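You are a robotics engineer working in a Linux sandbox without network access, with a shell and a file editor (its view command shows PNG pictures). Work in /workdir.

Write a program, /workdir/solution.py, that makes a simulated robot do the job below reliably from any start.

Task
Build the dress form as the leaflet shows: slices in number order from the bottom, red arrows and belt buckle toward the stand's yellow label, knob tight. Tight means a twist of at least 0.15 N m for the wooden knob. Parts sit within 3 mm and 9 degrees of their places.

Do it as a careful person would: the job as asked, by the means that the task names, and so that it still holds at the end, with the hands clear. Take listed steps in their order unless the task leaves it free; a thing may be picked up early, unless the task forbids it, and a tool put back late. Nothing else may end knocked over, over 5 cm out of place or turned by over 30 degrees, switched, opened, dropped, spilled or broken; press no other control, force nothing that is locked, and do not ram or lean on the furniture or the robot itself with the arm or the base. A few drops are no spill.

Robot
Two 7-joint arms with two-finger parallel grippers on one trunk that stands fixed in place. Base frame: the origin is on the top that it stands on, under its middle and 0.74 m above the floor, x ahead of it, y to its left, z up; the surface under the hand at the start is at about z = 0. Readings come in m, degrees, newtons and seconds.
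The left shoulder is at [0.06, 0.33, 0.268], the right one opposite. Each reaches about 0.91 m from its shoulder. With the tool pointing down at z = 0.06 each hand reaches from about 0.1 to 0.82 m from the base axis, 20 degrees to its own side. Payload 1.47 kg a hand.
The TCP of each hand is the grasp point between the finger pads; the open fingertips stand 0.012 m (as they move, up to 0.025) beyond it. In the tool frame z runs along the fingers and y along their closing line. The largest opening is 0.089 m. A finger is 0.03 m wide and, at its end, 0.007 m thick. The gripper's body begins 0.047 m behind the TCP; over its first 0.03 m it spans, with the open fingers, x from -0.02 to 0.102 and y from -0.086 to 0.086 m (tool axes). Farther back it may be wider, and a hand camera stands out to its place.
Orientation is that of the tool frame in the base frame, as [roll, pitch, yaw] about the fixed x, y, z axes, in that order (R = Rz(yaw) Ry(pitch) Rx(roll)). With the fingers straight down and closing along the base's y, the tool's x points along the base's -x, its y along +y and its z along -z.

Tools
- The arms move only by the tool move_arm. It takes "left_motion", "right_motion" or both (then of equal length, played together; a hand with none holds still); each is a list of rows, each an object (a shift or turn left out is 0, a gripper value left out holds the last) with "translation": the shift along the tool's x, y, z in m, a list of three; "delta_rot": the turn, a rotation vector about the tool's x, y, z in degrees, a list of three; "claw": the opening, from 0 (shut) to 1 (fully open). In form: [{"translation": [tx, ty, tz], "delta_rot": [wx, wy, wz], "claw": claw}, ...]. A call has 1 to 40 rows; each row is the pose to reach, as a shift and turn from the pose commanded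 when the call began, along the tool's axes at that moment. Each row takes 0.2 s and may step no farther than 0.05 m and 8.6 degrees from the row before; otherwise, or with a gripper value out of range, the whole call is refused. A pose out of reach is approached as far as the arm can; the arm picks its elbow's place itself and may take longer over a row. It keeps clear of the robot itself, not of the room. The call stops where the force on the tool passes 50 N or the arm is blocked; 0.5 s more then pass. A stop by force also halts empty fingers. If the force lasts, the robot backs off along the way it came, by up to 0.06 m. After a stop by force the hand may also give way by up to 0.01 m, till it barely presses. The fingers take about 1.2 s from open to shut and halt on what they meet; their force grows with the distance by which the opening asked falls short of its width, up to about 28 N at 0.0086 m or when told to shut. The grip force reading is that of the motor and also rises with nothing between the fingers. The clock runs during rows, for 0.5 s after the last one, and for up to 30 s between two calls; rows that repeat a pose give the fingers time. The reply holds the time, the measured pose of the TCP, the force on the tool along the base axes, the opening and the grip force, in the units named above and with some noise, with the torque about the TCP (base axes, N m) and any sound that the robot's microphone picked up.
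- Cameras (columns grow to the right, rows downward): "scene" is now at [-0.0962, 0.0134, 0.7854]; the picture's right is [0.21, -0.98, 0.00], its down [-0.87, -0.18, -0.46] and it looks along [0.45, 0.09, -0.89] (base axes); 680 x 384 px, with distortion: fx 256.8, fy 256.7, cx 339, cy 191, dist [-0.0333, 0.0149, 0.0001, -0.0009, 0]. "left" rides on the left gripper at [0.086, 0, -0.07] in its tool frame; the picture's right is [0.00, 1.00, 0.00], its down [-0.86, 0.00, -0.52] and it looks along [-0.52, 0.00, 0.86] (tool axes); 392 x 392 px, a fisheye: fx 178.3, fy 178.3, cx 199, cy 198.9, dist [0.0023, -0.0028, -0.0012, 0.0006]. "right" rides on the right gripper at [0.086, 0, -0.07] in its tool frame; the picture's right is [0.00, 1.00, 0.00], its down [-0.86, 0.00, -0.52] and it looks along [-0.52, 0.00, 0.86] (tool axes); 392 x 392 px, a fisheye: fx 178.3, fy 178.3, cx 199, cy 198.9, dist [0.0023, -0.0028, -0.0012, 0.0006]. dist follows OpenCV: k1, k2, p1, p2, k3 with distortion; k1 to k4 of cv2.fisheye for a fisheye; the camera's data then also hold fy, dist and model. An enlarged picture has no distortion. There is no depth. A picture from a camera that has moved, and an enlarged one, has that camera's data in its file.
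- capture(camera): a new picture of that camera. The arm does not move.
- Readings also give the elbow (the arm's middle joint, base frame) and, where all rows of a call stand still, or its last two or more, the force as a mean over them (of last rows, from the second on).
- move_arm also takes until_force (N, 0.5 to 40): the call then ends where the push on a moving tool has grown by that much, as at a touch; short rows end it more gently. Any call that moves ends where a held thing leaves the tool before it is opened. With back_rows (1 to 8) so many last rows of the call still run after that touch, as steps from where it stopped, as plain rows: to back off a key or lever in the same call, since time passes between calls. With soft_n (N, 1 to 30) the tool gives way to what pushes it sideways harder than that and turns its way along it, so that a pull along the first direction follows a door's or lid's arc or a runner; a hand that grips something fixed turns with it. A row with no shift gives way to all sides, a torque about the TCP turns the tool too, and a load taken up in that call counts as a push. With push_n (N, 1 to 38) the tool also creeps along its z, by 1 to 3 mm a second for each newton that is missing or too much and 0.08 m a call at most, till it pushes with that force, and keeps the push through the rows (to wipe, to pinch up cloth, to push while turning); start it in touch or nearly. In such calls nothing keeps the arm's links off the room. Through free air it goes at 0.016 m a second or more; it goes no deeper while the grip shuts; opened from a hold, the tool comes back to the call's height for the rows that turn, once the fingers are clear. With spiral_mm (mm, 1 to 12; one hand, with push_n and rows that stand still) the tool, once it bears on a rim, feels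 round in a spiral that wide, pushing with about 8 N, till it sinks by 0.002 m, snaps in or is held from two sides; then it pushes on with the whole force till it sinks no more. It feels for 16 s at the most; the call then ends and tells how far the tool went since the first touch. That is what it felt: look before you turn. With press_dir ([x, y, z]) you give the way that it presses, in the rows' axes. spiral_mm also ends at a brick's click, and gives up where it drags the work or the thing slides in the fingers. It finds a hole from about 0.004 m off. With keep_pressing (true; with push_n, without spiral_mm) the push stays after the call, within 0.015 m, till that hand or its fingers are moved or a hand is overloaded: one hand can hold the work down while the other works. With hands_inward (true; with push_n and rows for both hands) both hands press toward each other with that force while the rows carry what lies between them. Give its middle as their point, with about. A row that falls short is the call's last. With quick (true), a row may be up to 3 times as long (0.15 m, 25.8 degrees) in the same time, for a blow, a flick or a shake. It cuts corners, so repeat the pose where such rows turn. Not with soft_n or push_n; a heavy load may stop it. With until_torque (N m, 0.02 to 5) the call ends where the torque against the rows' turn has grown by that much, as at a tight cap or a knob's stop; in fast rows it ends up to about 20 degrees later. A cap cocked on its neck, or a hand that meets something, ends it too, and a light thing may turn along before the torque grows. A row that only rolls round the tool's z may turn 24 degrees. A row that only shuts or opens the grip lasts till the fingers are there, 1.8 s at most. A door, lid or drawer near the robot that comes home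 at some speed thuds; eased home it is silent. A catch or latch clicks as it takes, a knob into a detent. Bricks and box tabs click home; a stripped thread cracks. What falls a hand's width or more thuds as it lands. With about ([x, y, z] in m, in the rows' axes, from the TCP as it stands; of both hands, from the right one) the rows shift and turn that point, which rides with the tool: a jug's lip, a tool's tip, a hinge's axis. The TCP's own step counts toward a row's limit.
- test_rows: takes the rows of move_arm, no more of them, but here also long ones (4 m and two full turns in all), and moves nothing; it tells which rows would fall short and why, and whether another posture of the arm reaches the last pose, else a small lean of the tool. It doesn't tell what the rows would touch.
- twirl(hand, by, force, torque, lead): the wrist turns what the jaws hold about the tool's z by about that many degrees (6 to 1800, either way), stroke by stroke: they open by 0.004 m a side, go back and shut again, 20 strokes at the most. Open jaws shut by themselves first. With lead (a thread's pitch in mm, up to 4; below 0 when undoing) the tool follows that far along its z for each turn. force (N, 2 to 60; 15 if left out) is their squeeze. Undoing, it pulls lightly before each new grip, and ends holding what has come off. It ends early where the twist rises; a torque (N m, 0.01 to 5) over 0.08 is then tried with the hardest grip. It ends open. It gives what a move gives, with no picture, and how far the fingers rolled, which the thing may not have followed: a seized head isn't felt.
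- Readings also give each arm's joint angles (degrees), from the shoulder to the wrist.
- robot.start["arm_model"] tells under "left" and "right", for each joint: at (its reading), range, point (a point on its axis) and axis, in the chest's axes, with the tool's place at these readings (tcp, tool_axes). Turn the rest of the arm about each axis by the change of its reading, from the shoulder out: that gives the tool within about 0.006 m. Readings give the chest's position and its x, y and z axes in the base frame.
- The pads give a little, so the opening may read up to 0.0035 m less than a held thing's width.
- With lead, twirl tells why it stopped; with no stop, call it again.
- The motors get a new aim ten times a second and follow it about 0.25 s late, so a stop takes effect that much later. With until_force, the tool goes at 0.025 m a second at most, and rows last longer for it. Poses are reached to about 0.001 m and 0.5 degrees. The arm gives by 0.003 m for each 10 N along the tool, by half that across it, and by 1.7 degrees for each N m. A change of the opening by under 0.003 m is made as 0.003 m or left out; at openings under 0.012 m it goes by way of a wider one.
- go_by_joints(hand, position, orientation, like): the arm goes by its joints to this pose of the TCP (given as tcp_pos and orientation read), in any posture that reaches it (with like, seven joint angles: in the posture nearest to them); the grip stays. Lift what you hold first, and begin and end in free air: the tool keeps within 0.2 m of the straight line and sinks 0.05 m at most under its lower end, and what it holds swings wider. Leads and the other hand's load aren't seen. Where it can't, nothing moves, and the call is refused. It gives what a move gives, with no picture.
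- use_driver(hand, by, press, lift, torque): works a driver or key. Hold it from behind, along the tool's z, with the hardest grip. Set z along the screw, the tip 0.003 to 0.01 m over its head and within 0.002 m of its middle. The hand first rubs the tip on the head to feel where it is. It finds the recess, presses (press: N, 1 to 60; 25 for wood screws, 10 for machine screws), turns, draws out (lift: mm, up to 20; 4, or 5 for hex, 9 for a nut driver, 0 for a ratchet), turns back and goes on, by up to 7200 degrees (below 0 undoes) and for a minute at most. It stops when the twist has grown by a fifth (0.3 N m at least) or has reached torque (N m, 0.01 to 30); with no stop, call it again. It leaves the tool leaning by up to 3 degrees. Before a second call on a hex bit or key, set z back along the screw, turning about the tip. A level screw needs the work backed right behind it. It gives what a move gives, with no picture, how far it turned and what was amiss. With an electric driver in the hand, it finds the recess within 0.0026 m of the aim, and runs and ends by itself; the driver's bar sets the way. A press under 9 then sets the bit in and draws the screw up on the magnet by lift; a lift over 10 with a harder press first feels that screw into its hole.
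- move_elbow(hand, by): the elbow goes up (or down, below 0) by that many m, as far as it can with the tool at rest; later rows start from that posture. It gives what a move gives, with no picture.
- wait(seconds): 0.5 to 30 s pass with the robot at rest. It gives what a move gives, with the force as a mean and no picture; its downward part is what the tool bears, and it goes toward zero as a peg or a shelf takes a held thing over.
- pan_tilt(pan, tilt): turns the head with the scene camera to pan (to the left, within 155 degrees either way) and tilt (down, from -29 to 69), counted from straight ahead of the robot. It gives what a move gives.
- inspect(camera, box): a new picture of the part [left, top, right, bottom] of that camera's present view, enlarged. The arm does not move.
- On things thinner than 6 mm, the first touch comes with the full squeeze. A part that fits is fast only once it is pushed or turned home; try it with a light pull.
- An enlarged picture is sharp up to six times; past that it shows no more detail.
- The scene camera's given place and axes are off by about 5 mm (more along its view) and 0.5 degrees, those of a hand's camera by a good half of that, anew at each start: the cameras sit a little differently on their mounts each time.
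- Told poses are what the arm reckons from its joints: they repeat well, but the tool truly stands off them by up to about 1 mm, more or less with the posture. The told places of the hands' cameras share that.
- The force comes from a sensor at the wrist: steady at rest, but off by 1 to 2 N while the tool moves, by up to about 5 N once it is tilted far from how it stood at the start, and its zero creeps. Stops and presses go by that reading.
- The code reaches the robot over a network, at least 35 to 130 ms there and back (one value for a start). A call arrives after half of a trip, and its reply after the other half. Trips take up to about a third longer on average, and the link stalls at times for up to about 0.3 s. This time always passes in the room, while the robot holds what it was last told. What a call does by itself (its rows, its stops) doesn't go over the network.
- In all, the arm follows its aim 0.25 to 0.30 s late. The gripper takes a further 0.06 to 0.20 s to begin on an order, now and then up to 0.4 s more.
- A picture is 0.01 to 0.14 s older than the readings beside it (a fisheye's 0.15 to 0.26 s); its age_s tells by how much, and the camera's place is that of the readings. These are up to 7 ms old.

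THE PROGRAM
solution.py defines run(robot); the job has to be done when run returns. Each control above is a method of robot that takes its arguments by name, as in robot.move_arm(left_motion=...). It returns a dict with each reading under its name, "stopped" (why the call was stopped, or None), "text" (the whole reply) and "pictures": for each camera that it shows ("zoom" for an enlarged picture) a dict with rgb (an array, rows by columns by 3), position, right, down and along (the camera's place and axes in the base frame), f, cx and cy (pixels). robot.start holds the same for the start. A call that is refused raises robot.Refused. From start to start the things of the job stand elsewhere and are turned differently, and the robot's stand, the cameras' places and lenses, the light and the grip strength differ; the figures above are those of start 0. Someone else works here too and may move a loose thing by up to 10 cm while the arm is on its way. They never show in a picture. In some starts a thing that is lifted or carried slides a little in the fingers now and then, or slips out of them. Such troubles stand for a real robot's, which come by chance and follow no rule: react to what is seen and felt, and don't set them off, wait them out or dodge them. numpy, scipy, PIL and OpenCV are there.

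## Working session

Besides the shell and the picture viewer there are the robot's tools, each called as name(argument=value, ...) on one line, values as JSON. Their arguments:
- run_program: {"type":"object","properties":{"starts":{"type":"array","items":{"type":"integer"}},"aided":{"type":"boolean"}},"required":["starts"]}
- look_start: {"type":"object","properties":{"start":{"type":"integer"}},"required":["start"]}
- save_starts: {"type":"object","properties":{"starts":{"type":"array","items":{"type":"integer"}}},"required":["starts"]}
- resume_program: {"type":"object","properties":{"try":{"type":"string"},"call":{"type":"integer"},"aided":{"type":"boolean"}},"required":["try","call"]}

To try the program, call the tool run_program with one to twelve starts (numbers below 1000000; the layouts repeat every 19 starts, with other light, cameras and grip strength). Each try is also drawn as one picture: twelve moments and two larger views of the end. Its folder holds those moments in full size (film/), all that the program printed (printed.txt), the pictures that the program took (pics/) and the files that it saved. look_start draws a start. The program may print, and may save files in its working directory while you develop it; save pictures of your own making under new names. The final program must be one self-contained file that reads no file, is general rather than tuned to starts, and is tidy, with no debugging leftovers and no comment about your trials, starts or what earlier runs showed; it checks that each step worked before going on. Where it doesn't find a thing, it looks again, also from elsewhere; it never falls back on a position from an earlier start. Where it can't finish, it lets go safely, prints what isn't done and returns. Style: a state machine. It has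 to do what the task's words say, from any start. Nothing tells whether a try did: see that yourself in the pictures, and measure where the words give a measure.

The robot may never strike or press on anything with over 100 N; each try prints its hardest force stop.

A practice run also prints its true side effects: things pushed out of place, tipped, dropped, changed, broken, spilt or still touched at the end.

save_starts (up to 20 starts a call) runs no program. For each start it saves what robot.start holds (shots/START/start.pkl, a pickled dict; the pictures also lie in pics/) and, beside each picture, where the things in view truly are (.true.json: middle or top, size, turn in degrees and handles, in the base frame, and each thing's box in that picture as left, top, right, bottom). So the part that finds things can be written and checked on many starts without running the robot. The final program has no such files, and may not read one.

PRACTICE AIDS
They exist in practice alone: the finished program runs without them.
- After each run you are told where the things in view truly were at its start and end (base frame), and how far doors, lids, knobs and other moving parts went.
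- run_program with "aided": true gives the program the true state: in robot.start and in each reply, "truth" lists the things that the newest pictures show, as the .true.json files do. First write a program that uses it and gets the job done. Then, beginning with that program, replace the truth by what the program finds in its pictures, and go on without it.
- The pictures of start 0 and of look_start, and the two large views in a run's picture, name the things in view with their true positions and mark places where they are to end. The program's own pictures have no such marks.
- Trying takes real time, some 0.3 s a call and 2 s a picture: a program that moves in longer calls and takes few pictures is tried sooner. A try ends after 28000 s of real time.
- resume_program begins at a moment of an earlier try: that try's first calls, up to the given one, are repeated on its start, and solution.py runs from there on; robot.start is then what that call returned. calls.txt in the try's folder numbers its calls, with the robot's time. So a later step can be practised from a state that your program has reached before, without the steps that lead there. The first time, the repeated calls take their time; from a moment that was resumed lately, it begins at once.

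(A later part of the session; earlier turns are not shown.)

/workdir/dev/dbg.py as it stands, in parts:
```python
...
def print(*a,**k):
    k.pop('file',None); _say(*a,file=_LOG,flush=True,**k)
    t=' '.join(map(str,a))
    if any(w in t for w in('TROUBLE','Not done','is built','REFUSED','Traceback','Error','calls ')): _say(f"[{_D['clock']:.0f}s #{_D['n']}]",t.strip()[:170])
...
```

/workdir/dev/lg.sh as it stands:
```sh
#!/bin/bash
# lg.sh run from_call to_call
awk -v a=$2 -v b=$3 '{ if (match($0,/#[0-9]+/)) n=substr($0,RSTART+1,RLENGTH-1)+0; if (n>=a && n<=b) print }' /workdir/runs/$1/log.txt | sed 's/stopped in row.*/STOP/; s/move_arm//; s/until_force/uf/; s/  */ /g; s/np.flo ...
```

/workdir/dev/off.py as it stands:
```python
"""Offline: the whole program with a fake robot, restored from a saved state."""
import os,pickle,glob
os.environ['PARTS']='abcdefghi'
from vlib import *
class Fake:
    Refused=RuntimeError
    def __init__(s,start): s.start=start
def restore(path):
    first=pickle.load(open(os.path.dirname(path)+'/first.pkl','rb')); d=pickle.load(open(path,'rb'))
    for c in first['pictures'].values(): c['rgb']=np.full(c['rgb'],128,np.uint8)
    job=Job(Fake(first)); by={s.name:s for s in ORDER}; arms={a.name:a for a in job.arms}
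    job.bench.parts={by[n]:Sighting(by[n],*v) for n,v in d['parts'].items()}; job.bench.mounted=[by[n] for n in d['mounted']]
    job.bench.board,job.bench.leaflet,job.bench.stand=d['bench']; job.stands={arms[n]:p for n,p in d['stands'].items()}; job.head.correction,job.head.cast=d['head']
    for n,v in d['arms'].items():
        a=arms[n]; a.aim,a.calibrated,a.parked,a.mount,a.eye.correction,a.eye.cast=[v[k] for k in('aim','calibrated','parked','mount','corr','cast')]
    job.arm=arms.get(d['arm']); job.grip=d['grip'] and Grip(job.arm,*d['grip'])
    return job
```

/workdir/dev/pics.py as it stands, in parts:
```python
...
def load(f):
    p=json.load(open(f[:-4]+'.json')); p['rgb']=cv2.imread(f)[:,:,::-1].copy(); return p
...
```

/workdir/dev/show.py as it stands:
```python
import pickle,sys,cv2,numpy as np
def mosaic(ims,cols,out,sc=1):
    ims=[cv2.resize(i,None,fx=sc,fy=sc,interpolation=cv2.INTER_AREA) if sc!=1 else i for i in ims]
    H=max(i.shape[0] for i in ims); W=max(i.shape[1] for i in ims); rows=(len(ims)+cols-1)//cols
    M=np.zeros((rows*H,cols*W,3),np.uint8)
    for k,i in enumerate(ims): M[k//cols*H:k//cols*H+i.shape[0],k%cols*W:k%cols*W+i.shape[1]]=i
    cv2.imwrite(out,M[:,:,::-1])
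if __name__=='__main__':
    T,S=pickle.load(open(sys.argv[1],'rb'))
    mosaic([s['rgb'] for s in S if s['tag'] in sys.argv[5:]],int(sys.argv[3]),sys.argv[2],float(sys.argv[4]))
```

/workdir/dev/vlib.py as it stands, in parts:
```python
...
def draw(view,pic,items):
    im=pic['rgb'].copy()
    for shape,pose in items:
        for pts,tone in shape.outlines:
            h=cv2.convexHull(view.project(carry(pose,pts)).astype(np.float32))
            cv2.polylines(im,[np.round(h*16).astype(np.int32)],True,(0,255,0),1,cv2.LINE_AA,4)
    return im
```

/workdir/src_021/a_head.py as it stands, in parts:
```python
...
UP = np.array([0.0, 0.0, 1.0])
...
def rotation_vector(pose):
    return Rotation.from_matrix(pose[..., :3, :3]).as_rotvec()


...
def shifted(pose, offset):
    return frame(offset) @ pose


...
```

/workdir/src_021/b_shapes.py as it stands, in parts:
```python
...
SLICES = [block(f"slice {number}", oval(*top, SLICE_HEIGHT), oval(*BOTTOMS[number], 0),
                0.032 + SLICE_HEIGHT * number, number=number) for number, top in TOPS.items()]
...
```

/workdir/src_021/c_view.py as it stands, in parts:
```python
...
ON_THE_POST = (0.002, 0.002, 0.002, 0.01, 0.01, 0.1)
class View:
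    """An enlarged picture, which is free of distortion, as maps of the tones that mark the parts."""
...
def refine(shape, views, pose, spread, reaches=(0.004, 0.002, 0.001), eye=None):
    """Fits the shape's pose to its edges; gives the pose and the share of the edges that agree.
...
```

run_program(starts=[24,27,31,33,35,36,37,21,23,26,29,32])

```text
start 24: the program ran to its end; ended at 940 s after 442 calls; force stops 0; side effects: none; picture: runs/022_start24/film.png
truly, at the start (base frame, m): dress form stand middle [0.336, -0.08, 0.138], turned -90.0 degrees; hem slice middle [0.348, -0.205, 0.015], turned -81.0 degrees; thigh slice middle [0.443, 0.045, 0.015], turned -104.0 degrees; hip slice middle [0.349, -0.31, 0.015], turned -85.0 degrees; high hip slice middle [0.253, 0.151, 0.015], turned -72.0 degrees; waist slice middle [0.27, -0.416, 0.015], turned 177.0 degrees; rib slice middle [0.212, 0.015, 0.015], turned 73.0 degrees; low bust slice middle [0.437, -0.309, 0.015], turned -104.0 degrees; high bust slice middle [0.342, 0.15, 0.015], turned -85.0 degrees; chest slice middle [0.439, -0.205, 0.015], turned -72.0 degrees; shoulder slice middle [0.346, 0.045, 0.015], turned -97.0 degrees; miniature belt middle [0.44, 0.15, 0.012], turned -98.0 degrees; neck block middle [0.367, 0.278, 0.014], turned 75.0 degrees; miniature choker middle [0.303, -0.478, 0.005], turned 133.0 degrees; wooden knob middle [0.434, -0.407, 0.022], turned 78.0 degrees; dress form leaflet middle [0.609, 0.011, 0.133], turned -90.0 degrees
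truly, at the end (base frame, m): dress form stand middle [0.336, -0.08, 0.138], turned -90.0 degrees; hem slice middle [0.339, -0.079, 0.065], turned -90.0 degrees; thigh slice middle [0.339, -0.08, 0.083], turned -90.0 degrees; hip slice middle [0.339, -0.079, 0.101], turned -91.0 degrees; high hip slice middle [0.338, -0.079, 0.119], turned -91.0 degrees; waist slice middle [0.336, -0.08, 0.137], turned -91.0 degrees; rib slice middle [0.336, -0.079, 0.155], turned -90.0 degrees; low bust slice middle [0.332, -0.079, 0.173], turned -91.0 degrees; high bust slice middle [0.333, -0.079, 0.191], turned -90.0 degrees; chest slice middle [0.334, -0.08, 0.209], turned -91.0 degrees; shoulder slice middle [0.337, -0.08, 0.227], turned -90.0 degrees; miniature belt middle [0.336, -0.08, 0.134], turned -90.0 degrees; neck block middle [0.336, -0.08, 0.246], turned 90.0 degrees; miniature choker middle [0.337, -0.08, 0.24], turned 115.0 degrees; wooden knob middle [0.336, -0.08, 0.271], turned 73.0 degrees; yellow small plug middle [0.209, -0.645, 0.006], turned -90.0 degrees
[939s #442] The dress form is built and its knob is tight.
[939s #442] calls 442 clock 939.4

start 27: the program ran to its end; ended at 1011 s after 507 calls; force stops 0; side effects: none; picture: runs/022_start27/film.png
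truly, at the start (base frame, m): dress form stand middle [0.336, -0.08, 0.138], turned -90.0 degrees; hem slice middle [0.348, -0.205, 0.015], turned -81.0 degrees; thigh slice middle [0.443, 0.045, 0.015], turned -104.0 degrees; hip slice middle [0.349, -0.31, 0.015], turned -85.0 degrees; high hip slice middle [0.217, -0.089, 0.015], turned 141.0 degrees; waist slice middle [0.207, -0.207, 0.015], turned -114.0 degrees; rib slice middle [0.25, 0.045, 0.015], turned -81.0 degrees; low bust slice middle [0.433, -0.339, 0.015], turned -108.0 degrees; high bust slice middle [0.342, 0.15, 0.015], turned -85.0 degrees; chest slice middle [0.439, -0.205, 0.015], turned -72.0 degrees; shoulder slice middle [0.346, 0.045, 0.015], turned -97.0 degrees; miniature belt middle [0.44, 0.15, 0.012], turned -98.0 degrees; neck block middle [0.361, 0.25, 0.016], turned -124.0 degrees; miniature choker middle [0.083, -0.217, 0.005], turned -142.0 degrees; wooden knob middle [0.266, -0.405, 0.022], turned 35.0 degrees; dress form board middle [0.346, -0.08, 0.003], turned -90.0 degrees
truly, at the end (base frame, m): dress form stand middle [0.336, -0.08, 0.138], turned -90.0 degrees; hem slice middle [0.339, -0.08, 0.065], turned -91.0 degrees; thigh slice middle [0.339, -0.08, 0.083], turned -91.0 degrees; hip slice middle [0.34, -0.08, 0.101], turned -91.0 degrees; high hip slice middle [0.338, -0.08, 0.119], turned -91.0 degrees; waist slice middle [0.336, -0.08, 0.137], turned -87.0 degrees; rib slice middle [0.335, -0.08, 0.155], turned -92.0 degrees; low bust slice middle [0.333, -0.08, 0.173], turned -92.0 degrees; high bust slice middle [0.332, -0.08, 0.191], turned -91.0 degrees; chest slice middle [0.335, -0.08, 0.209], turned -91.0 degrees; shoulder slice middle [0.337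, -0.08, 0.227], turned -91.0 degrees; miniature belt middle [0.335, -0.08, 0.134], turned -84.0 degrees; neck block middle [0.336, -0.08, 0.246], turned -90.0 degrees; miniature choker middle [0.335, -0.08, 0.24], turned -94.0 degrees; wooden knob middle [0.336, -0.08, 0.271], turned -6.0 degrees; yellow small plug middle [0.209, -0.645, 0.006], turned -90.0 degrees
[747s #444] TROUBLE knob does not go on
[1011s #506] The dress form is built and its knob is tight.
[1011s #506] calls 506 clock 1011.3

start 31: the program ran to its end; ended at 969 s after 522 calls; force stops 0; side effects: none; picture: runs/022_start31/film.png
truly, at the start (base frame, m): dress form stand middle [0.286, -0.03, 0.138], turned -90.0 degrees; hem slice middle [0.298, -0.155, 0.015], turned -81.0 degrees; thigh slice middle [0.393, 0.095, 0.015], turned -104.0 degrees; hip slice middle [0.299, -0.26, 0.015], turned -85.0 degrees; high hip slice middle [0.192, 0.126, 0.015], turned 162.0 degrees; waist slice middle [0.148, -0.144, 0.014], turned -31.0 degrees; rib slice middle [0.146, 0.012, 0.013], turned -44.0 degrees; low bust slice middle [0.387, -0.259, 0.015], turned -104.0 degrees; high bust slice middle [0.292, 0.2, 0.015], turned -85.0 degrees; chest slice middle [0.389, -0.155, 0.015], turned -72.0 degrees; shoulder slice middle [0.296, 0.095, 0.015], turned -97.0 degrees; miniature belt middle [0.295, 0.325, 0.011], turned 145.0 degrees; neck block middle [0.418, 0.287, 0.016], turned -25.0 degrees; miniature choker middle [0.364, -0.348, 0.011], turned 34.0 degrees; wooden knob middle [0.212, -0.366, 0.022], turned 49.0 degrees; dress form leaflet middle [0.554, 0.023, 0.133], turned -92.0 degrees
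truly, at the end (base frame, m): dress form stand middle [0.286, -0.03, 0.138], turned -90.0 degrees; hem slice middle [0.288, -0.03, 0.065], turned -91.0 degrees; thigh slice middle [0.288, -0.03, 0.083], turned -90.0 degrees; hip slice middle [0.289, -0.03, 0.101], turned -90.0 degrees; high hip slice middle [0.288, -0.03, 0.119], turned -90.0 degrees; waist slice middle [0.286, -0.03, 0.137], turned -90.0 degrees; rib slice middle [0.285, -0.03, 0.155], turned -91.0 degrees; low bust slice middle [0.282, -0.03, 0.173], turned -91.0 degrees; high bust slice middle [0.282, -0.03, 0.191], turned -90.0 degrees; chest slice middle [0.284, -0.03, 0.209], turned -90.0 degrees; shoulder slice middle [0.286, -0.03, 0.227], turned -91.0 degrees; miniature belt middle [0.284, -0.03, 0.134], turned -86.0 degrees; neck block middle [0.286, -0.03, 0.246], turned -90.0 degrees; miniature choker middle [0.286, -0.029, 0.24], turned 35.0 degrees; wooden knob middle [0.286, -0.03, 0.271], turned 46.0 degrees; yellow wide plug middle [0.161, -0.655, 0.006], turned -90.0 degrees
[296s #172] TROUBLE the fingers did not close on slice 5 as they should
[617s #372] TROUBLE the left hand was stopped (stopped in row 3 (left hand): the held thing left the tool; the commanded pose is now the measured one)
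[969s #520] The dress form is built and its knob is tight.
[969s #520] calls 520 clock 968.9

start 33: the program ran to its end; ended at 979 s after 515 calls; force stops 0; side effects: none; picture: runs/022_start33/film.png
truly, at the start (base frame, m): dress form stand middle [0.336, 0.02, 0.138], turned -90.0 degrees; hem slice middle [0.348, -0.105, 0.015], turned -81.0 degrees; thigh slice middle [0.443, 0.144, 0.015], turned -104.0 degrees; hip slice middle [0.349, -0.21, 0.015], turned -85.0 degrees; high hip slice middle [0.258, 0.22, 0.015], turned 101.0 degrees; waist slice middle [0.266, -0.148, 0.015], turned 42.0 degrees; rib slice middle [0.208, 0.106, 0.015], turned -58.0 degrees; low bust slice middle [0.437, -0.209, 0.015], turned -104.0 degrees; high bust slice middle [0.342, 0.25, 0.015], turned -85.0 degrees; chest slice middle [0.439, -0.106, 0.015], turned -72.0 degrees; shoulder slice middle [0.346, 0.145, 0.015], turned -97.0 degrees; miniature belt middle [0.432, 0.29, 0.012], turned -99.0 degrees; neck block middle [0.315, 0.367, 0.016], turned 77.0 degrees; miniature choker middle [0.425, -0.378, 0.005], turned -147.0 degrees; wooden knob middle [0.098, -0.188, 0.016], turned -13.0 degrees; dress form board middle [0.346, 0.02, 0.003], turned -90.0 degrees
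truly, at the end (base frame, m): dress form stand middle [0.336, 0.02, 0.138], turned -90.0 degrees; hem slice middle [0.338, 0.019, 0.065], turned -89.0 degrees; thigh slice middle [0.339, 0.02, 0.083], turned -91.0 degrees; hip slice middle [0.34, 0.02, 0.101], turned -89.0 degrees; high hip slice middle [0.338, 0.019, 0.119], turned -91.0 degrees; waist slice middle [0.337, 0.02, 0.137], turned -90.0 degrees; rib slice middle [0.336, 0.019, 0.155], turned -90.0 degrees; low bust slice middle [0.333, 0.02, 0.173], turned -89.0 degrees; high bust slice middle [0.333, 0.02, 0.191], turned -90.0 degrees; chest slice middle [0.334, 0.02, 0.209], turned -89.0 degrees; shoulder slice middle [0.337, 0.019, 0.227], turned -90.0 degrees; miniature belt middle [0.336, 0.021, 0.134], turned -90.0 degrees; neck block middle [0.336, 0.02, 0.246], turned 90.0 degrees; miniature choker middle [0.336, 0.021, 0.24], turned -145.0 degrees; wooden knob middle [0.336, 0.02, 0.271], turned -12.0 degrees; white small plug middle [0.211, -0.659, 0.006], turned -90.0 degrees
[225s #134] TROUBLE the fingers did not close on slice 4 as they should
[979s #514] The dress form is built and its knob is tight.
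[979s #514] calls 514 clock 978.6

start 35: the program ran to its end; ended at 914 s after 463 calls; force stops 0; side effects: none; picture: runs/022_start35/film.png
truly, at the start (base frame, m): dress form stand middle [0.336, -0.03, 0.138], turned -90.0 degrees; hem slice middle [0.348, -0.155, 0.015], turned -81.0 degrees; thigh slice middle [0.443, 0.094, 0.015], turned -104.0 degrees; hip slice middle [0.349, -0.26, 0.015], turned -85.0 degrees; high hip slice middle [0.216, 0.201, 0.015], turned -173.0 degrees; waist slice middle [0.201, -0.196, 0.014], turned 148.0 degrees; rib slice middle [0.25, 0.095, 0.015], turned -81.0 degrees; low bust slice middle [0.437, -0.259, 0.015], turned -104.0 degrees; high bust slice middle [0.342, 0.2, 0.015], turned -85.0 degrees; chest slice middle [0.439, -0.156, 0.015], turned -72.0 degrees; shoulder slice middle [0.346, 0.095, 0.015], turned -97.0 degrees; miniature belt middle [0.464, 0.291, 0.012], turned 95.0 degrees; neck block middle [0.307, 0.275, 0.016], turned -75.0 degrees; miniature choker middle [0.402, -0.428, 0.005], turned -32.0 degrees; wooden knob middle [0.29, -0.421, 0.016], turned 51.0 degrees; dress form leaflet middle [0.602, -0.04, 0.133], turned -92.0 degrees
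truly, at the end (base frame, m): dress form stand middle [0.336, -0.03, 0.138], turned -90.0 degrees; hem slice middle [0.338, -0.03, 0.065], turned -90.0 degrees; thigh slice middle [0.338, -0.03, 0.083], turned -91.0 degrees; hip slice middle [0.339, -0.03, 0.101], turned -90.0 degrees; high hip slice middle [0.338, -0.03, 0.119], turned -90.0 degrees; waist slice middle [0.336, -0.03, 0.137], turned -90.0 degrees; rib slice middle [0.335, -0.03, 0.155], turned -90.0 degrees; low bust slice middle [0.332, -0.03, 0.173], turned -90.0 degrees; high bust slice middle [0.332, -0.03, 0.191], turned -90.0 degrees; chest slice middle [0.334, -0.03, 0.209], turned -90.0 degrees; shoulder slice middle [0.336, -0.03, 0.227], turned -90.0 degrees; miniature belt middle [0.335, -0.03, 0.134], turned -85.0 degrees; neck block middle [0.336, -0.03, 0.246], turned -90.0 degrees; miniature choker middle [0.336, -0.03, 0.24], turned -39.0 degrees; wooden knob middle [0.336, -0.03, 0.271], turned 48.0 degrees; yellow wide plug middle [0.21, -0.655, 0.006], turned -90.0 degrees
[21s #18] TROUBLE slice 8 is not where it was
[914s #462] The dress form is built and its knob is tight.
[914s #462] calls 462 clock 914.0

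start 36: the program ran to its end; ended at 882 s after 443 calls; force stops 0; side effects: none; picture: runs/022_start36/film.png
truly, at the start (base frame, m): dress form stand middle [0.336, -0.08, 0.138], turned -90.0 degrees; hem slice middle [0.348, -0.205, 0.015], turned -81.0 degrees; thigh slice middle [0.443, 0.045, 0.015], turned -104.0 degrees; hip slice middle [0.349, -0.31, 0.015], turned -85.0 degrees; high hip slice middle [0.253, 0.151, 0.015], turned -72.0 degrees; waist slice middle [0.105, -0.213, 0.009], turned 92.0 degrees; rib slice middle [0.211, 0.045, 0.015], turned -68.0 degrees; low bust slice middle [0.437, -0.309, 0.015], turned -104.0 degrees; high bust slice middle [0.342, 0.15, 0.015], turned -85.0 degrees; chest slice middle [0.439, -0.205, 0.015], turned -72.0 degrees; shoulder slice middle [0.346, 0.045, 0.015], turned -97.0 degrees; miniature belt middle [0.451, 0.179, 0.012], turned -1.0 degrees; neck block middle [0.428, 0.249, 0.016], turned -122.0 degrees; miniature choker middle [0.249, -0.235, 0.011], turned -31.0 degrees; wooden knob middle [0.378, -0.426, 0.022], turned -105.0 degrees; dress form board middle [0.346, -0.08, 0.003], turned -90.0 degrees
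truly, at the end (base frame, m): dress form stand middle [0.336, -0.08, 0.138], turned -90.0 degrees; hem slice middle [0.338, -0.08, 0.065], turned -90.0 degrees; thigh slice middle [0.339, -0.08, 0.083], turned -91.0 degrees; hip slice middle [0.339, -0.079, 0.101], turned -89.0 degrees; high hip slice middle [0.339, -0.08, 0.119], turned -90.0 degrees; waist slice middle [0.337, -0.079, 0.137], turned -90.0 degrees; rib slice middle [0.336, -0.079, 0.155], turned -90.0 degrees; low bust slice middle [0.333, -0.079, 0.173], turned -89.0 degrees; high bust slice middle [0.333, -0.08, 0.191], turned -90.0 degrees; chest slice middle [0.335, -0.08, 0.209], turned -90.0 degrees; shoulder slice middle [0.337, -0.08, 0.227], turned -90.0 degrees; miniature belt middle [0.336, -0.079, 0.134], turned -90.0 degrees; neck block middle [0.337, -0.08, 0.246], turned -90.0 degrees; miniature choker middle [0.338, -0.08, 0.24], turned -30.0 degrees; wooden knob middle [0.336, -0.08, 0.271], turned -108.0 degrees; yellow small plug middle [0.209, -0.645, 0.006], turned -90.0 degrees
[882s #443] The dress form is built and its knob is tight.
[882s #443] calls 443 clock 882.1

start 37: the program ran to its end; ended at 932 s after 473 calls; force stops 0; side effects: none; picture: runs/022_start37/film.png
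truly, at the start (base frame, m): dress form stand middle [0.336, -0.03, 0.138], turned -90.0 degrees; hem slice middle [0.348, -0.155, 0.015], turned -81.0 degrees; thigh slice middle [0.443, 0.095, 0.015], turned -104.0 degrees; hip slice middle [0.349, -0.26, 0.015], turned -85.0 degrees; high hip slice middle [0.426, 0.306, 0.015], turned -28.0 degrees; waist slice middle [0.155, -0.186, 0.009], turned 145.0 degrees; rib slice middle [0.246, 0.205, 0.015], turned 60.0 degrees; low bust slice middle [0.437, -0.259, 0.015], turned -104.0 degrees; high bust slice middle [0.342, 0.2, 0.015], turned -85.0 degrees; chest slice middle [0.439, -0.155, 0.015], turned -72.0 degrees; shoulder slice middle [0.346, 0.095, 0.015], turned -97.0 degrees; miniature belt middle [0.44, 0.2, 0.012], turned -98.0 degrees; neck block middle [0.322, 0.283, 0.016], turned -17.0 degrees; miniature choker middle [0.194, -0.079, 0.008], turned -55.0 degrees; wooden knob middle [0.39, -0.348, 0.022], turned -7.0 degrees; dress form board middle [0.346, -0.03, 0.003], turned -90.0 degrees
truly, at the end (base frame, m): dress form stand middle [0.336, -0.03, 0.138], turned -90.0 degrees; hem slice middle [0.338, -0.03, 0.065], turned -90.0 degrees; thigh slice middle [0.339, -0.03, 0.083], turned -90.0 degrees; hip slice middle [0.34, -0.03, 0.101], turned -90.0 degrees; high hip slice middle [0.339, -0.03, 0.119], turned -90.0 degrees; waist slice middle [0.337, -0.03, 0.137], turned -90.0 degrees; rib slice middle [0.336, -0.03, 0.155], turned -90.0 degrees; low bust slice middle [0.333, -0.03, 0.173], turned -90.0 degrees; high bust slice middle [0.333, -0.03, 0.191], turned -90.0 degrees; chest slice middle [0.334, -0.03, 0.209], turned -90.0 degrees; shoulder slice middle [0.337, -0.03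, 0.227], turned -89.0 degrees; miniature belt middle [0.336, -0.031, 0.134], turned -90.0 degrees; neck block middle [0.336, -0.03, 0.246], turned -90.0 degrees; miniature choker middle [0.337, -0.03, 0.24], turned -53.0 degrees; wooden knob middle [0.336, -0.03, 0.271], turned -9.0 degrees; yellow wide plug middle [0.211, -0.655, 0.006], turned -90.0 degrees
[48s #33] REFUSED go_by_joints it found no way there; nothing moved
[932s #473] The dress form is built and its knob is tight.
[932s #473] calls 473 clock 932.1

start 21: the program ran to its end; ended at 688 s after 516 calls; force stops 0; side effects: none; picture: runs/022_start21/film.png
truly, at the start (base frame, m): dress form stand middle [0.286, 0.07, 0.138], turned -90.0 degrees; hem slice middle [0.298, -0.055, 0.015], turned -81.0 degrees; thigh slice middle [0.393, 0.194, 0.015], turned -104.0 degrees; hip slice middle [0.299, -0.16, 0.015], turned -85.0 degrees; high hip slice middle [0.255, 0.42, 0.015], turned -1.0 degrees; waist slice middle [0.165, -0.025, 0.015], turned 166.0 degrees; rib slice middle [0.259, 0.301, 0.015], turned 102.0 degrees; low bust slice middle [0.387, -0.159, 0.015], turned -104.0 degrees; high bust slice middle [0.153, 0.085, 0.015], turned -33.0 degrees; chest slice middle [0.389, -0.056, 0.015], turned -72.0 degrees; shoulder slice middle [0.296, 0.195, 0.015], turned -97.0 degrees; miniature belt middle [0.401, 0.337, 0.012], turned 3.0 degrees; neck block middle [0.411, 0.407, 0.016], turned -14.0 degrees; miniature choker middle [0.294, -0.318, 0.005], turned 62.0 degrees; wooden knob middle [0.227, -0.147, 0.022], turned 113.0 degrees; dress form leaflet middle [0.555, 0.132, 0.133], turned -89.0 degrees
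truly, at the end (base frame, m): dress form stand middle [0.286, 0.07, 0.138], turned -90.0 degrees; hem slice middle [0.288, 0.07, 0.065], turned -89.0 degrees; thigh slice middle [0.288, 0.07, 0.083], turned -91.0 degrees; hip slice middle [0.289, 0.07, 0.101], turned -91.0 degrees; high hip slice middle [0.288, 0.07, 0.119], turned -92.0 degrees; waist slice middle [0.286, 0.07, 0.137], turned -91.0 degrees; rib slice middle [0.259, 0.301, 0.015], turned 102.0 degrees; low bust slice middle [0.387, -0.159, 0.015], turned -104.0 degrees; high bust slice middle [0.153, 0.085, 0.015], turned -33.0 degrees; chest slice middle [0.389, -0.056, 0.015], turned -72.0 degrees; shoulder slice middle [0.296, 0.195, 0.015], turned -97.0 degrees; miniature belt middle [0.262, -0.225, 0.012], turned -2.0 degrees; neck block middle [0.411, 0.407, 0.016], turned -14.0 degrees; miniature choker middle [0.294, -0.318, 0.005], turned 62.0 degrees; wooden knob middle [0.227, -0.147, 0.022], turned 113.0 degrees; wiring chart middle [0.4, -0.81, 0.172], turned -90.0 degrees
[330s #190] TROUBLE the left hand was stopped (stopped in row 7 (left hand): the held thing left the tool; the commanded pose is now the measured one)
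[687s #515] Not done: belt, slice 6, slice 7, slice 8, slice 9, slice 10, neck, choker, knob, tightening the knob; the stand is not where it seemed to be.
[687s #515] calls 515 clock 686.7

start 23: the program ran to its end; ended at 1025 s after 509 calls; force stops 0; side effects: none; picture: runs/022_start23/film.png
truly, at the start (base frame, m): dress form stand middle [0.336, 0.02, 0.138], turned -90.0 degrees; hem slice middle [0.348, -0.105, 0.015], turned -81.0 degrees; thigh slice middle [0.433, 0.133, 0.015], turned 13.0 degrees; hip slice middle [0.349, -0.21, 0.015], turned -85.0 degrees; high hip slice middle [0.227, 0.265, 0.015], turned 53.0 degrees; waist slice middle [0.348, -0.38, 0.009], turned 25.0 degrees; rib slice middle [0.214, 0.024, 0.015], turned 134.0 degrees; low bust slice middle [0.495, -0.238, 0.014], turned 0.0 degrees; high bust slice middle [0.342, 0.25, 0.015], turned -85.0 degrees; chest slice middle [0.439, -0.105, 0.015], turned -72.0 degrees; shoulder slice middle [0.346, 0.145, 0.015], turned -97.0 degrees; miniature belt middle [0.462, 0.338, 0.012], turned 111.0 degrees; neck block middle [0.367, 0.377, 0.014], turned -145.0 degrees; miniature choker middle [0.423, -0.317, 0.011], turned -104.0 degrees; wooden knob middle [0.138, -0.158, 0.016], turned 77.0 degrees; dress form board middle [0.346, 0.02, 0.003], turned -90.0 degrees
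truly, at the end (base frame, m): dress form stand middle [0.336, 0.02, 0.138], turned -90.0 degrees; hem slice middle [0.338, 0.02, 0.065], turned -90.0 degrees; thigh slice middle [0.338, 0.02, 0.083], turned -91.0 degrees; hip slice middle [0.339, 0.021, 0.101], turned -90.0 degrees; high hip slice middle [0.338, 0.02, 0.119], turned -90.0 degrees; waist slice middle [0.336, 0.02, 0.137], turned -90.0 degrees; rib slice middle [0.335, 0.02, 0.155], turned -90.0 degrees; low bust slice middle [0.332, 0.02, 0.173], turned -90.0 degrees; high bust slice middle [0.332, 0.02, 0.191], turned -91.0 degrees; chest slice middle [0.334, 0.02, 0.209], turned -90.0 degrees; shoulder slice middle [0.336, 0.02, 0.227], turned -90.0 degrees; miniature belt middle [0.335, 0.021, 0.134], turned -90.0 degrees; neck block middle [0.336, 0.02, 0.246], turned -90.0 degrees; miniature choker middle [0.335, 0.021, 0.24], turned -111.0 degrees; wooden knob middle [0.336, 0.02, 0.271], turned 71.0 degrees; white small plug middle [0.211, -0.659, 0.006], turned -90.0 degrees
[256s #139] TROUBLE the right hand was stopped (stopped in row 4 (right hand): the held thing left the tool; the commanded pose is now the measured one)
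[1025s #508] The dress form is built and its knob is tight.
[1025s #508] calls 508 clock 1025.3

start 26: the program ran to its end; ended at 1048 s after 539 calls; force stops 0; side effects: none; picture: runs/022_start26/film.png
truly, at the start (base frame, m): dress form stand middle [0.286, 0.07, 0.138], turned -90.0 degrees; hem slice middle [0.298, -0.055, 0.015], turned -81.0 degrees; thigh slice middle [0.376, 0.221, 0.015], turned 78.0 degrees; hip slice middle [0.299, -0.16, 0.015], turned -85.0 degrees; high hip slice middle [0.203, 0.301, 0.015], turned -72.0 degrees; waist slice middle [0.216, -0.102, 0.015], turned -47.0 degrees; rib slice middle [0.218, 0.191, 0.015], turned 59.0 degrees; low bust slice middle [0.39, -0.174, 0.015], turned -92.0 degrees; high bust slice middle [0.264, 0.404, 0.015], turned -91.0 degrees; chest slice middle [0.389, -0.056, 0.015], turned -72.0 degrees; shoulder slice middle [0.296, 0.195, 0.015], turned -97.0 degrees; miniature belt middle [0.413, 0.331, 0.012], turned 155.0 degrees; neck block middle [0.286, 0.333, 0.016], turned -107.0 degrees; miniature choker middle [0.388, -0.264, 0.011], turned -164.0 degrees; wooden knob middle [0.119, -0.183, 0.016], turned 127.0 degrees; dress form leaflet middle [0.546, -0.005, 0.133], turned -90.0 degrees
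truly, at the end (base frame, m): dress form stand middle [0.286, 0.07, 0.138], turned -90.0 degrees; hem slice middle [0.288, 0.07, 0.065], turned -91.0 degrees; thigh slice middle [0.289, 0.07, 0.083], turned -91.0 degrees; hip slice middle [0.29, 0.07, 0.101], turned -91.0 degrees; high hip slice middle [0.288, 0.07, 0.119], turned -91.0 degrees; waist slice middle [0.286, 0.07, 0.137], turned -92.0 degrees; rib slice middle [0.286, 0.07, 0.155], turned -91.0 degrees; low bust slice middle [0.283, 0.07, 0.173], turned -91.0 degrees; high bust slice middle [0.282, 0.07, 0.191], turned -91.0 degrees; chest slice middle [0.285, 0.07, 0.209], turned -91.0 degrees; shoulder slice middle [0.287, 0.07, 0.227], turned -92.0 degrees; miniature belt middle [0.285, 0.07, 0.134], turned -92.0 degrees; neck block middle [0.287, 0.07, 0.246], turned -92.0 degrees; miniature choker middle [0.288, 0.069, 0.24], turned -168.0 degrees; wooden knob middle [0.286, 0.07, 0.271], turned 124.0 degrees; wiring chart middle [0.4, -0.81, 0.172], turned -90.0 degrees
[640s #380] TROUBLE slice 10 does not go on
[1048s #538] The dress form is built and its knob is tight.
[1048s #538] calls 538 clock 1048.5

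start 29: the program ran to its end; ended at 1004 s after 542 calls; force stops 0; side effects: none; picture: runs/022_start29/film.png
truly, at the start (base frame, m): dress form stand middle [0.286, -0.08, 0.138], turned -90.0 degrees; hem slice middle [0.298, -0.205, 0.015], turned -81.0 degrees; thigh slice middle [0.393, 0.045, 0.015], turned -104.0 degrees; hip slice middle [0.299, -0.31, 0.015], turned -85.0 degrees; high hip slice middle [0.149, 0.13, 0.014], turned 82.0 degrees; waist slice middle [0.185, -0.303, 0.015], turned -66.0 degrees; rib slice middle [0.158, 0.013, 0.015], turned 165.0 degrees; low bust slice middle [0.387, -0.309, 0.015], turned -104.0 degrees; high bust slice middle [0.292, 0.15, 0.015], turned -85.0 degrees; chest slice middle [0.389, -0.205, 0.015], turned -72.0 degrees; shoulder slice middle [0.296, 0.045, 0.015], turned -97.0 degrees; miniature belt middle [0.39, 0.15, 0.012], turned -98.0 degrees; neck block middle [0.331, 0.261, 0.016], turned -59.0 degrees; miniature choker middle [0.249, -0.479, 0.005], turned 163.0 degrees; wooden knob middle [0.38, -0.419, 0.022], turned 82.0 degrees; dress form leaflet middle [0.569, -0.097, 0.133], turned -92.0 degrees
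truly, at the end (base frame, m): dress form stand middle [0.286, -0.08, 0.138], turned -90.0 degrees; hem slice middle [0.289, -0.08, 0.065], turned -90.0 degrees; thigh slice middle [0.289, -0.08, 0.083], turned -91.0 degrees; hip slice middle [0.29, -0.08, 0.101], turned -90.0 degrees; high hip slice middle [0.289, -0.08, 0.119], turned -89.0 degrees; waist slice middle [0.287, -0.08, 0.137], turned -89.0 degrees; rib slice middle [0.286, -0.08, 0.155], turned -90.0 degrees; low bust slice middle [0.283, -0.08, 0.173], turned -90.0 degrees; high bust slice middle [0.283, -0.08, 0.191], turned -89.0 degrees; chest slice middle [0.285, -0.08, 0.209], turned -90.0 degrees; shoulder slice middle [0.287, -0.08, 0.227], turned -90.0 degrees; miniature belt middle [0.286, -0.079, 0.134], turned -89.0 degrees; neck block middle [0.287, -0.08, 0.246], turned -90.0 degrees; miniature choker middle [0.287, -0.078, 0.24], turned 174.0 degrees; wooden knob middle [0.286, -0.08, 0.271], turned 80.0 degrees; yellow small plug middle [0.159, -0.645, 0.006], turned -90.0 degrees
[606s #364] TROUBLE the right hand was stopped (stopped in row 4 (right hand): the held thing left the tool; the commanded pose is now the measured one)
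[1004s #541] The dress form is built and its knob is tight.
[1004s #541] calls 541 clock 1004.2

start 32: the program ran to its end; ended at 1010 s after 511 calls; force stops 0; side effects: none; picture: runs/022_start32/film.png
truly, at the start (base frame, m): dress form stand middle [0.286, 0.07, 0.138], turned -90.0 degrees; hem slice middle [0.298, -0.055, 0.015], turned -81.0 degrees; thigh slice middle [0.393, 0.195, 0.015], turned -104.0 degrees; hip slice middle [0.299, -0.16, 0.015], turned -85.0 degrees; high hip slice middle [0.166, 0.038, 0.015], turned 169.0 degrees; waist slice middle [0.179, -0.082, 0.015], turned 99.0 degrees; rib slice middle [0.219, 0.187, 0.015], turned -180.0 degrees; low bust slice middle [0.387, -0.159, 0.015], turned -104.0 degrees; high bust slice middle [0.39, 0.427, 0.014], turned -161.0 degrees; chest slice middle [0.389, -0.055, 0.015], turned -72.0 degrees; shoulder slice middle [0.296, 0.195, 0.015], turned -97.0 degrees; miniature belt middle [0.445, 0.337, 0.011], turned 4.0 degrees; neck block middle [0.272, 0.41, 0.016], turned 169.0 degrees; miniature choker middle [0.411, -0.243, 0.011], turned -138.0 degrees; wooden knob middle [0.31, -0.298, 0.014], turned -4.0 degrees; dress form leaflet middle [0.566, 0.039, 0.133], turned -90.0 degrees
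truly, at the end (base frame, m): dress form stand middle [0.286, 0.07, 0.138], turned -90.0 degrees; hem slice middle [0.288, 0.07, 0.065], turned -89.0 degrees; thigh slice middle [0.288, 0.07, 0.083], turned -90.0 degrees; hip slice middle [0.289, 0.07, 0.101], turned -90.0 degrees; high hip slice middle [0.288, 0.07, 0.119], turned -91.0 degrees; waist slice middle [0.286, 0.07, 0.137], turned -90.0 degrees; rib slice middle [0.285, 0.071, 0.155], turned -90.0 degrees; low bust slice middle [0.282, 0.07, 0.173], turned -89.0 degrees; high bust slice middle [0.282, 0.07, 0.191], turned -90.0 degrees; chest slice middle [0.284, 0.07, 0.209], turned -89.0 degrees; shoulder slice middle [0.286, 0.07, 0.227], turned -90.0 degrees; miniature belt middle [0.285, 0.071, 0.134], turned -89.0 degrees; neck block middle [0.286, 0.07, 0.246], turned 90.0 degrees; miniature choker middle [0.286, 0.07, 0.24], turned -135.0 degrees; wooden knob middle [0.286, 0.07, 0.271], turned -130.0 degrees; wiring chart middle [0.4, -0.81, 0.172], turned -90.0 degrees
[126s #70] TROUBLE the right hand was stopped (stopped in row 3 (right hand): the held thing left the tool; the commanded pose is now the measured one)
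[1010s #510] The dress form is built and its knob is tight.
[1010s #510] calls 510 clock 1010.4
```

```bash
cd /workdir; dev/lg.sh 022_start21 172 330 160 | grep -v "^ slice\|^ [kcn][nhe]" | head -70
```

```text
 #172 left {'soft_n': 2} F[0.9, 0.4, -0.7] T[-0.07, 0.03, -0.01] w0.0386 load [285.2 70.1 134.6] y-91.2 t0.2 
 #173 left {'uf': 5} F[0.6, 0.8, 0.6] T[-0.05, 0.05, -0.01] w0.0386 load [285.3 70. 129. ] y-91.1 t0.2 STOP
[300s #173] release slice 5 a0
[304s #176] check slice 5 a0
 #177 find_on_post slice 5 q0.85 [284.9 70.5 129. ] y-91.0 t0.0 moved [ 0. -0.2 1. ] [ 0. -0. 0.1] 
[304s #177] inspect belt a0
 #179 observe True q0.95 [399.6 337.9 5.9] y3.1 t0.0 
[306s #179] plan belt a0
 grip left lean 0 head 3
[306s #179] hover belt a0
 #181 observe True q0.93 [399.4 338. 6.2] y3.1 t0.0 
 buckle [((0.3), (0.16)), ((0.4), (0.02))]
 final [399.5 338.1 6.2] y3.3 t0.0 q0.94 
[311s #181] pick belt a0
 #183 left {'uf': 8} F[0.4, 0.6, -0.5] T[-0.08, 0.06, 0.01] w0.0667 
 #184 left {'uf': 6} F[0.3, 0.1, -0.4] T[-0.02, 0.05, 0.0] w0.0667 
 width 0.0507 expected 0.0512
[322s #187] carry_to_post belt a0
[322s #187] set_down belt a0
 #190 left {} F[0.1, 0.4, -0.3] T[-0.05, 0.03, 0.0] w0.0175 load [ 261. -227. 141.1] y-1.3 t0.2 STOP
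 at [0.261, -0.227, 0.165] [-179.9, 0.2, -1.3] [30.0, 38.2, 53.2, 90.1, -32.1, 68.2, 88.2]
 heard: thud
 TROUBLE the left hand was stopped (STOP
 at [ 261. -227. 165.] y125.6 t179.8 [ 30. 38.2 53.2 90.1 -32.1 68.2 88.2]
[330s #190] recover belt a1
[336s #194] survey belt a1
 belt q0.95 [ 261.4 -224.3 5.5] y-0.8 t0.0 
 stand [285. 70.5 6. ] y-91.1 t0.0 missing []
[342s #207] inspect belt a1
 #210 observe True q0.96 [ 261.7 -223.8 6.4] y-1.7 t0.0 
[349s #210] plan belt a1
 grip right lean 38 head -2
[349s #210] locate_post belt a1
 #216 locate_post slice 5 q0.28 [287.5 69.3 132.3] y-87.4 t0.0 moved [1.1 2.5 4.3] [-0. -0. 3.8] 
[360s #216] survey belt a2
 belt q0.94 [ 261.3 -224.3 5.5] y-0.7 t0.0 
 stand [285. 71.4 6. ] y-90.7 t0.0 missing []
[365s #229] inspect belt a2
 #232 observe True q0.95 [ 262. -223.8 6.4] y-1.8 t0.0 
[372s #232] plan belt a2
 grip right lean 38 head -2
[372s #232] locate_post belt a2
 #238 locate_post slice 5 q0.26 [287.3 69.3 131.6] y-86.3 t0.0 moved [2. 2.4 3.6] [-0. 0. 4.4] 
[384s #238] survey belt a3
 belt q0.93 [ 261.2 -224.2 5.5] y-0.7 t0.0 
 stand [285. 71.4 6. ] y-89.6 t0.0 missing []
[390s #251] inspect belt a3
 #254 observe True q0.95 [ 261.6 -223.9 6.3] y-1.7 t0.0 
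[398s #254] plan belt a3
 grip right lean 38 head -2
[398s #254] locate_post belt a3
 #260 locate_post slice 5 q0.28 [287.4 69.3 132. ] y-87.2 t0.0 moved [2.1 2.4 4. ] [-0. 0. 2.4] 
[409s #260] survey belt a4
 belt q0.94 [ 261. -224.1 5.5] y-0.9 t0.0 
 stand [285. 71.4 6. ] y-89.4 t0.0 missing []
[415s #273] inspect belt a4
 #276 observe True q0.96 [ 261.6 -224.1 6.4] y-1.9 t0.0 
[423s #276] plan belt a4
 grip right lean 38 head -2
[423s #276] locate_post belt a4
 #282 locate_post slice 5 q0.26 [287.3 69.4 131.9] y-86.3 t0.0 moved [2. 2.3 3.9] [-0. 0. 3.2] 
[434s #282] survey belt a5
 belt q0.94 [ 261.2 -224.2 5.5] y-0.8 t0.0 
 stand [285. 71.4 6. ] y-89.6 t0.0 missing []
[441s #295] inspect belt a5
 #298 observe True q0.94 [ 261.9 -223.8 6.3] y-1.6 t0.0 
[448s #298] plan belt a5
 grip right lean 38 head -2
[448s #298] locate_post belt a5
 #304 locate_post slice 5 q0.28 [287.6 69.4 131.7] y-86.5 t0.0 moved [2. 2.5 3.7] [-0. 0. 3.1] 
```

View /workdir/runs/022_start24/film.png

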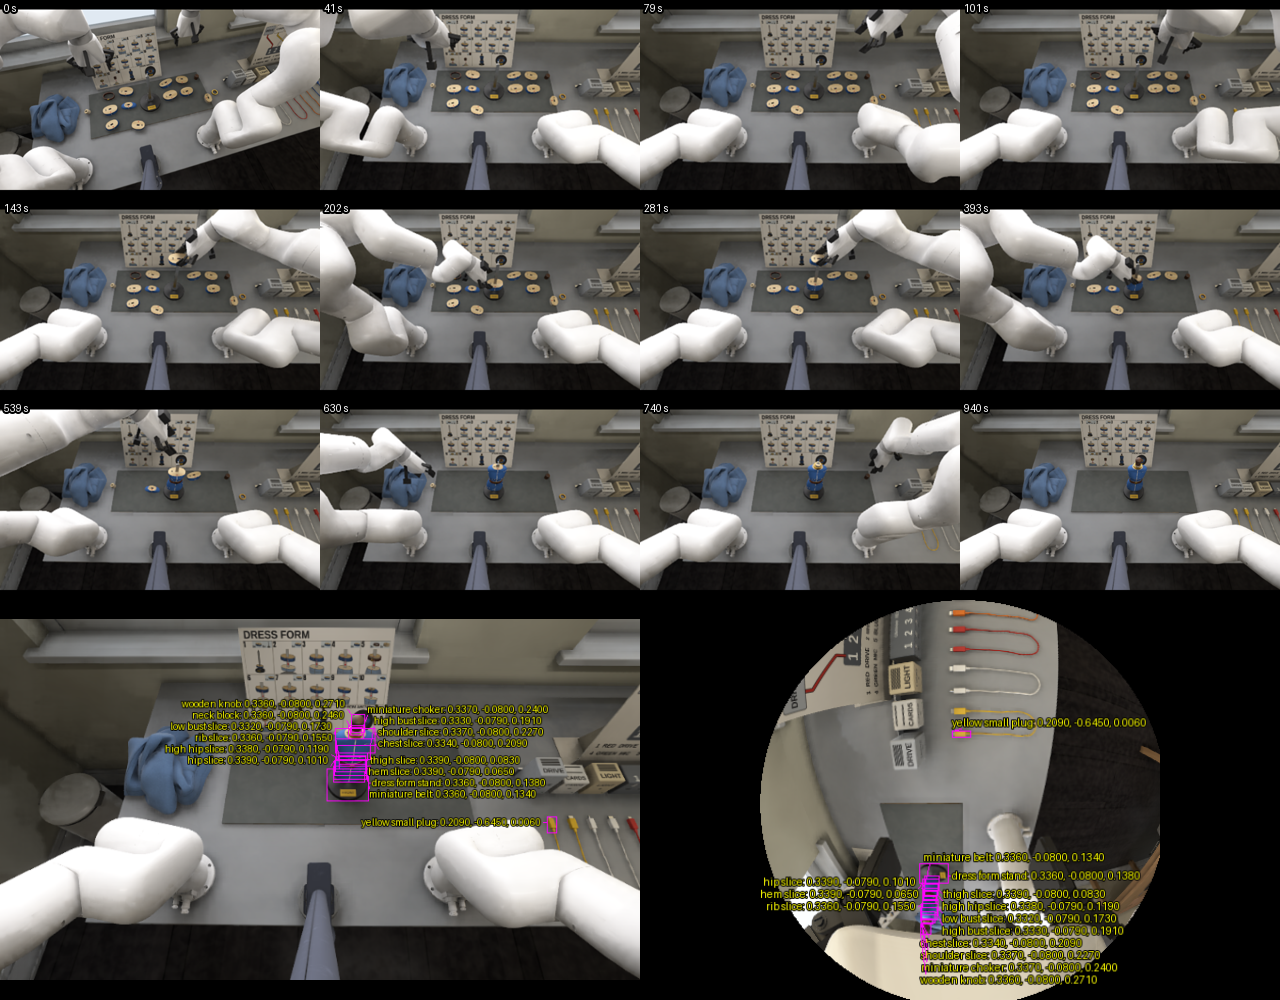

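```bash
cd /workdir; cat dev/pics.py; ls runs/022_start21/pics | sed -n 1,400p | grep -n "png" | awk -F: '{print $2}' | tr '\n' ' ' | cut -c1-1800; sed -n 208,222p runs/022_start21/calls.txt
```

```text
import json,glob
from vlib import *
def load(f):
    p=json.load(open(f[:-4]+'.json')); p['rgb']=cv2.imread(f)[:,:,::-1].copy(); return p
class E:
    def __init__(s,state,name):
        d=pickle.load(open(state,'rb'))
        if name=='scene': s.correction,s.cast=d['head']
        else: s.correction,s.cast=d['arms'][name]['corr'],d['arms'][name]['cast']
000_left.png 000_right.png 000_scene.png 007_zoom.png 008_zoom.png 009_zoom.png 010_zoom.png 011_zoom.png 012_zoom.png 013_zoom.png 014_zoom.png 015_zoom.png 016_zoom.png 020_zoom.png 026_zoom.png 031_zoom.png 037_zoom.png 042_zoom.png 044_zoom.png 051_zoom.png 054_zoom.png 059_zoom.png 062_zoom.png 067_zoom.png 072_zoom.png 077_zoom.png 089_zoom.png 103_zoom.png 109_zoom.png 120_zoom.png 132_zoom.png 137_zoom.png 148_zoom.png 160_zoom.png 162_zoom.png 173_zoom.png 185_zoom.png 189_zoom.png 200_zoom.png 211_zoom.png 213_zoom.png 215_zoom.png 227_scene.png 235_zoom.png 236_zoom.png 237_zoom.png 238_zoom.png 239_zoom.png 240_zoom.png 241_zoom.png 242_zoom.png 243_zoom.png 244_zoom.png 248_zoom.png 252_zoom.png 254_zoom.png 258_zoom.png 259_zoom.png 260_zoom.png 261_zoom.png 262_zoom.png 263_zoom.png 264_zoom.png 265_zoom.png 266_zoom.png 267_zoom.png 271_zoom.png 275_zoom.png 277_zoom.png 282_zoom.png 283_zoom.png 284_zoom.png 285_zoom.png 286_zoom.png 287_zoom.png 288_zoom.png 289_zoom.png 290_zoom.png 291_zoom.png 294_zoom.png 298_zoom.png 300_zoom.png 305_zoom.png 306_zoom.png 307_zoom.png 308_zoom.png 309_zoom.png 310_zoom.png 311_zoom.png 312_zoom.png 313_zoom.png 314_zoom.png 317_zoom.png 321_zoom.png 324_zoom.png 328_zoom.png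 329_zoom.png 330_zoom.png 331_zoom.png 332_zoom.png 333_zoom.png 334_zoom.png 335_zoom.png 336_zoom.png 337_zoom.png 340_zoom.png 344_zoom.png 347_zoom.png 351_zoom.png 352_zoom.png 353_zoom.png 354_zoom.png 355_zoom.png 356_zoom.png 357_zoom.png 358_zoom.png 359_zoom.png 360_zoom.png 363_zoom.png 367_zoom.png 370_zoom.png 374_zoom.png 375_zoom.png 376_zoom.png 377_zoom.png 378_zoom.png 379_zoom.png 380_zoom.png 381_zoom.png 382_zoom.png 383_zoom.png 386_zoom.png 390_zoom.png 392_zoom.png 397_zoom.png 398_zoom.png 399_zoom.png 400_zoom.png 401
208 342.6 s inspect
209 345.9 s go_by_joints
210 348.6 s move_arm
211 348.7 s inspect
212 351.2 s move_arm
213 354.1 s go_by_joints
214 356.0 s move_arm
215 356.1 s inspect
216 359.8 s move_arm
217 359.9 s inspect
218 361.4 s move_arm
219 364.1 s go_by_joints
220 365.2 s pan_tilt
221 365.3 s inspect
222 365.4 s inspect
```

```bash
cd /workdir; cat > dev/r2.py <<'E'
from off import *
from pics import load
from show import mosaic
job=restore('/workdir/runs/022_start21/state_207.pkl'); b=job.bench
ims=[]
seat=shifted(b.stand,SLICES[4].seat*UP)
for n,a in (('211',0),('252',1),('254',1)):
    pic=load(f'/workdir/runs/022_start21/pics/{n}_zoom.png'); v=View(pic,job.arms[a].eye)
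    ims.append(draw(v,pic,[(SLICES[4],seat)])); print(job.arms[a].eye.correction[:3,3]*1000, np.degrees(rotation_vector(job.arms[a].eye.correction)))
    P,q=refine(SLICES[4],[v],seat,ON_THE_POST,(0.007,0.004,0.002,0.001)); print(q,P[:3,3]); ims.append(draw(v,pic,[(SLICES[4],P)]))
cv2.imwrite('/workdir/view/a.png',np.hstack([np.vstack([cv2.resize(i,(400,400)) for i in ims[k:k+2]]) for k in (0,2,4)])[:,:,::-1])
E
cd dev; python r2.py; grep -n "correction\|calibrate\|locate_post" ../runs/022_start21/log.txt | head -14 | cut -c1-150
```

```text
[-0.76783627  0.52174656  0.63484757] [0.05324835 0.05393355 0.11252406]
0.85 [0.2849187  0.07045039 0.12898433]
[1.01271461 1.82442043 1.65070478] [ 0.11623581 -0.00374738 -0.0401556 ]
0.18 [0.28607979 0.06988787 0.12795907]
[1.01271461 1.82442043 1.65070478] [ 0.11623581 -0.00374738 -0.0401556 ]
0.19 [0.28804696 0.07094297 0.12835888]
19:[11s #15] calibrate slice 1 a0
24:   #30 calibrate slice 6 q1.00 [256.6 301.2   6.9] y102.2 t0.5 moved [-0.  -0.5  0.9] [ 0.5  0.  -0.4] 
25:   correction [-0.8  0.5  0.6]
26:[44s #30] locate_post slice 1 a0
27:   #36 locate_post stand q0.57 [285.2  71.3   6. ] y-91.1 t0.0 moved [ 4.2 -1.6  0. ] [-0.  -0.  -1.7] 
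28:[55s #36] calibrate slice 1 a0
33:   #49 calibrate slice 3 q1.00 [ 296.2 -159.8    6.4] y-85.1 t0.2 moved [0.6 2.6 0.4] [-0.1 -0.1 -0.3] 
34:   correction [1.  1.8 1.7]
35:[83s #49] locate_post slice 1 a0
36:   #57 locate_post stand q0.49 [286.1  70.2   6. ] y-89.4 t0.0 moved [ 1.1  0.9 -0. ] [ 0.  -0.   1.8] 
168:[349s #210] locate_post belt a1
169:   #216 locate_post slice 5 q0.28 [287.5  69.3 132.3] y-87.4 t0.0 moved [1.1 2.5 4.3] [-0.  -0.   3.8] 
185:[372s #232] locate_post belt a2
186:   #238 locate_post slice 5 q0.26 [287.3  69.3 131.6] y-86.3 t0.0 moved [2.  2.4 3.6] [-0.   0.   4.4] 
```

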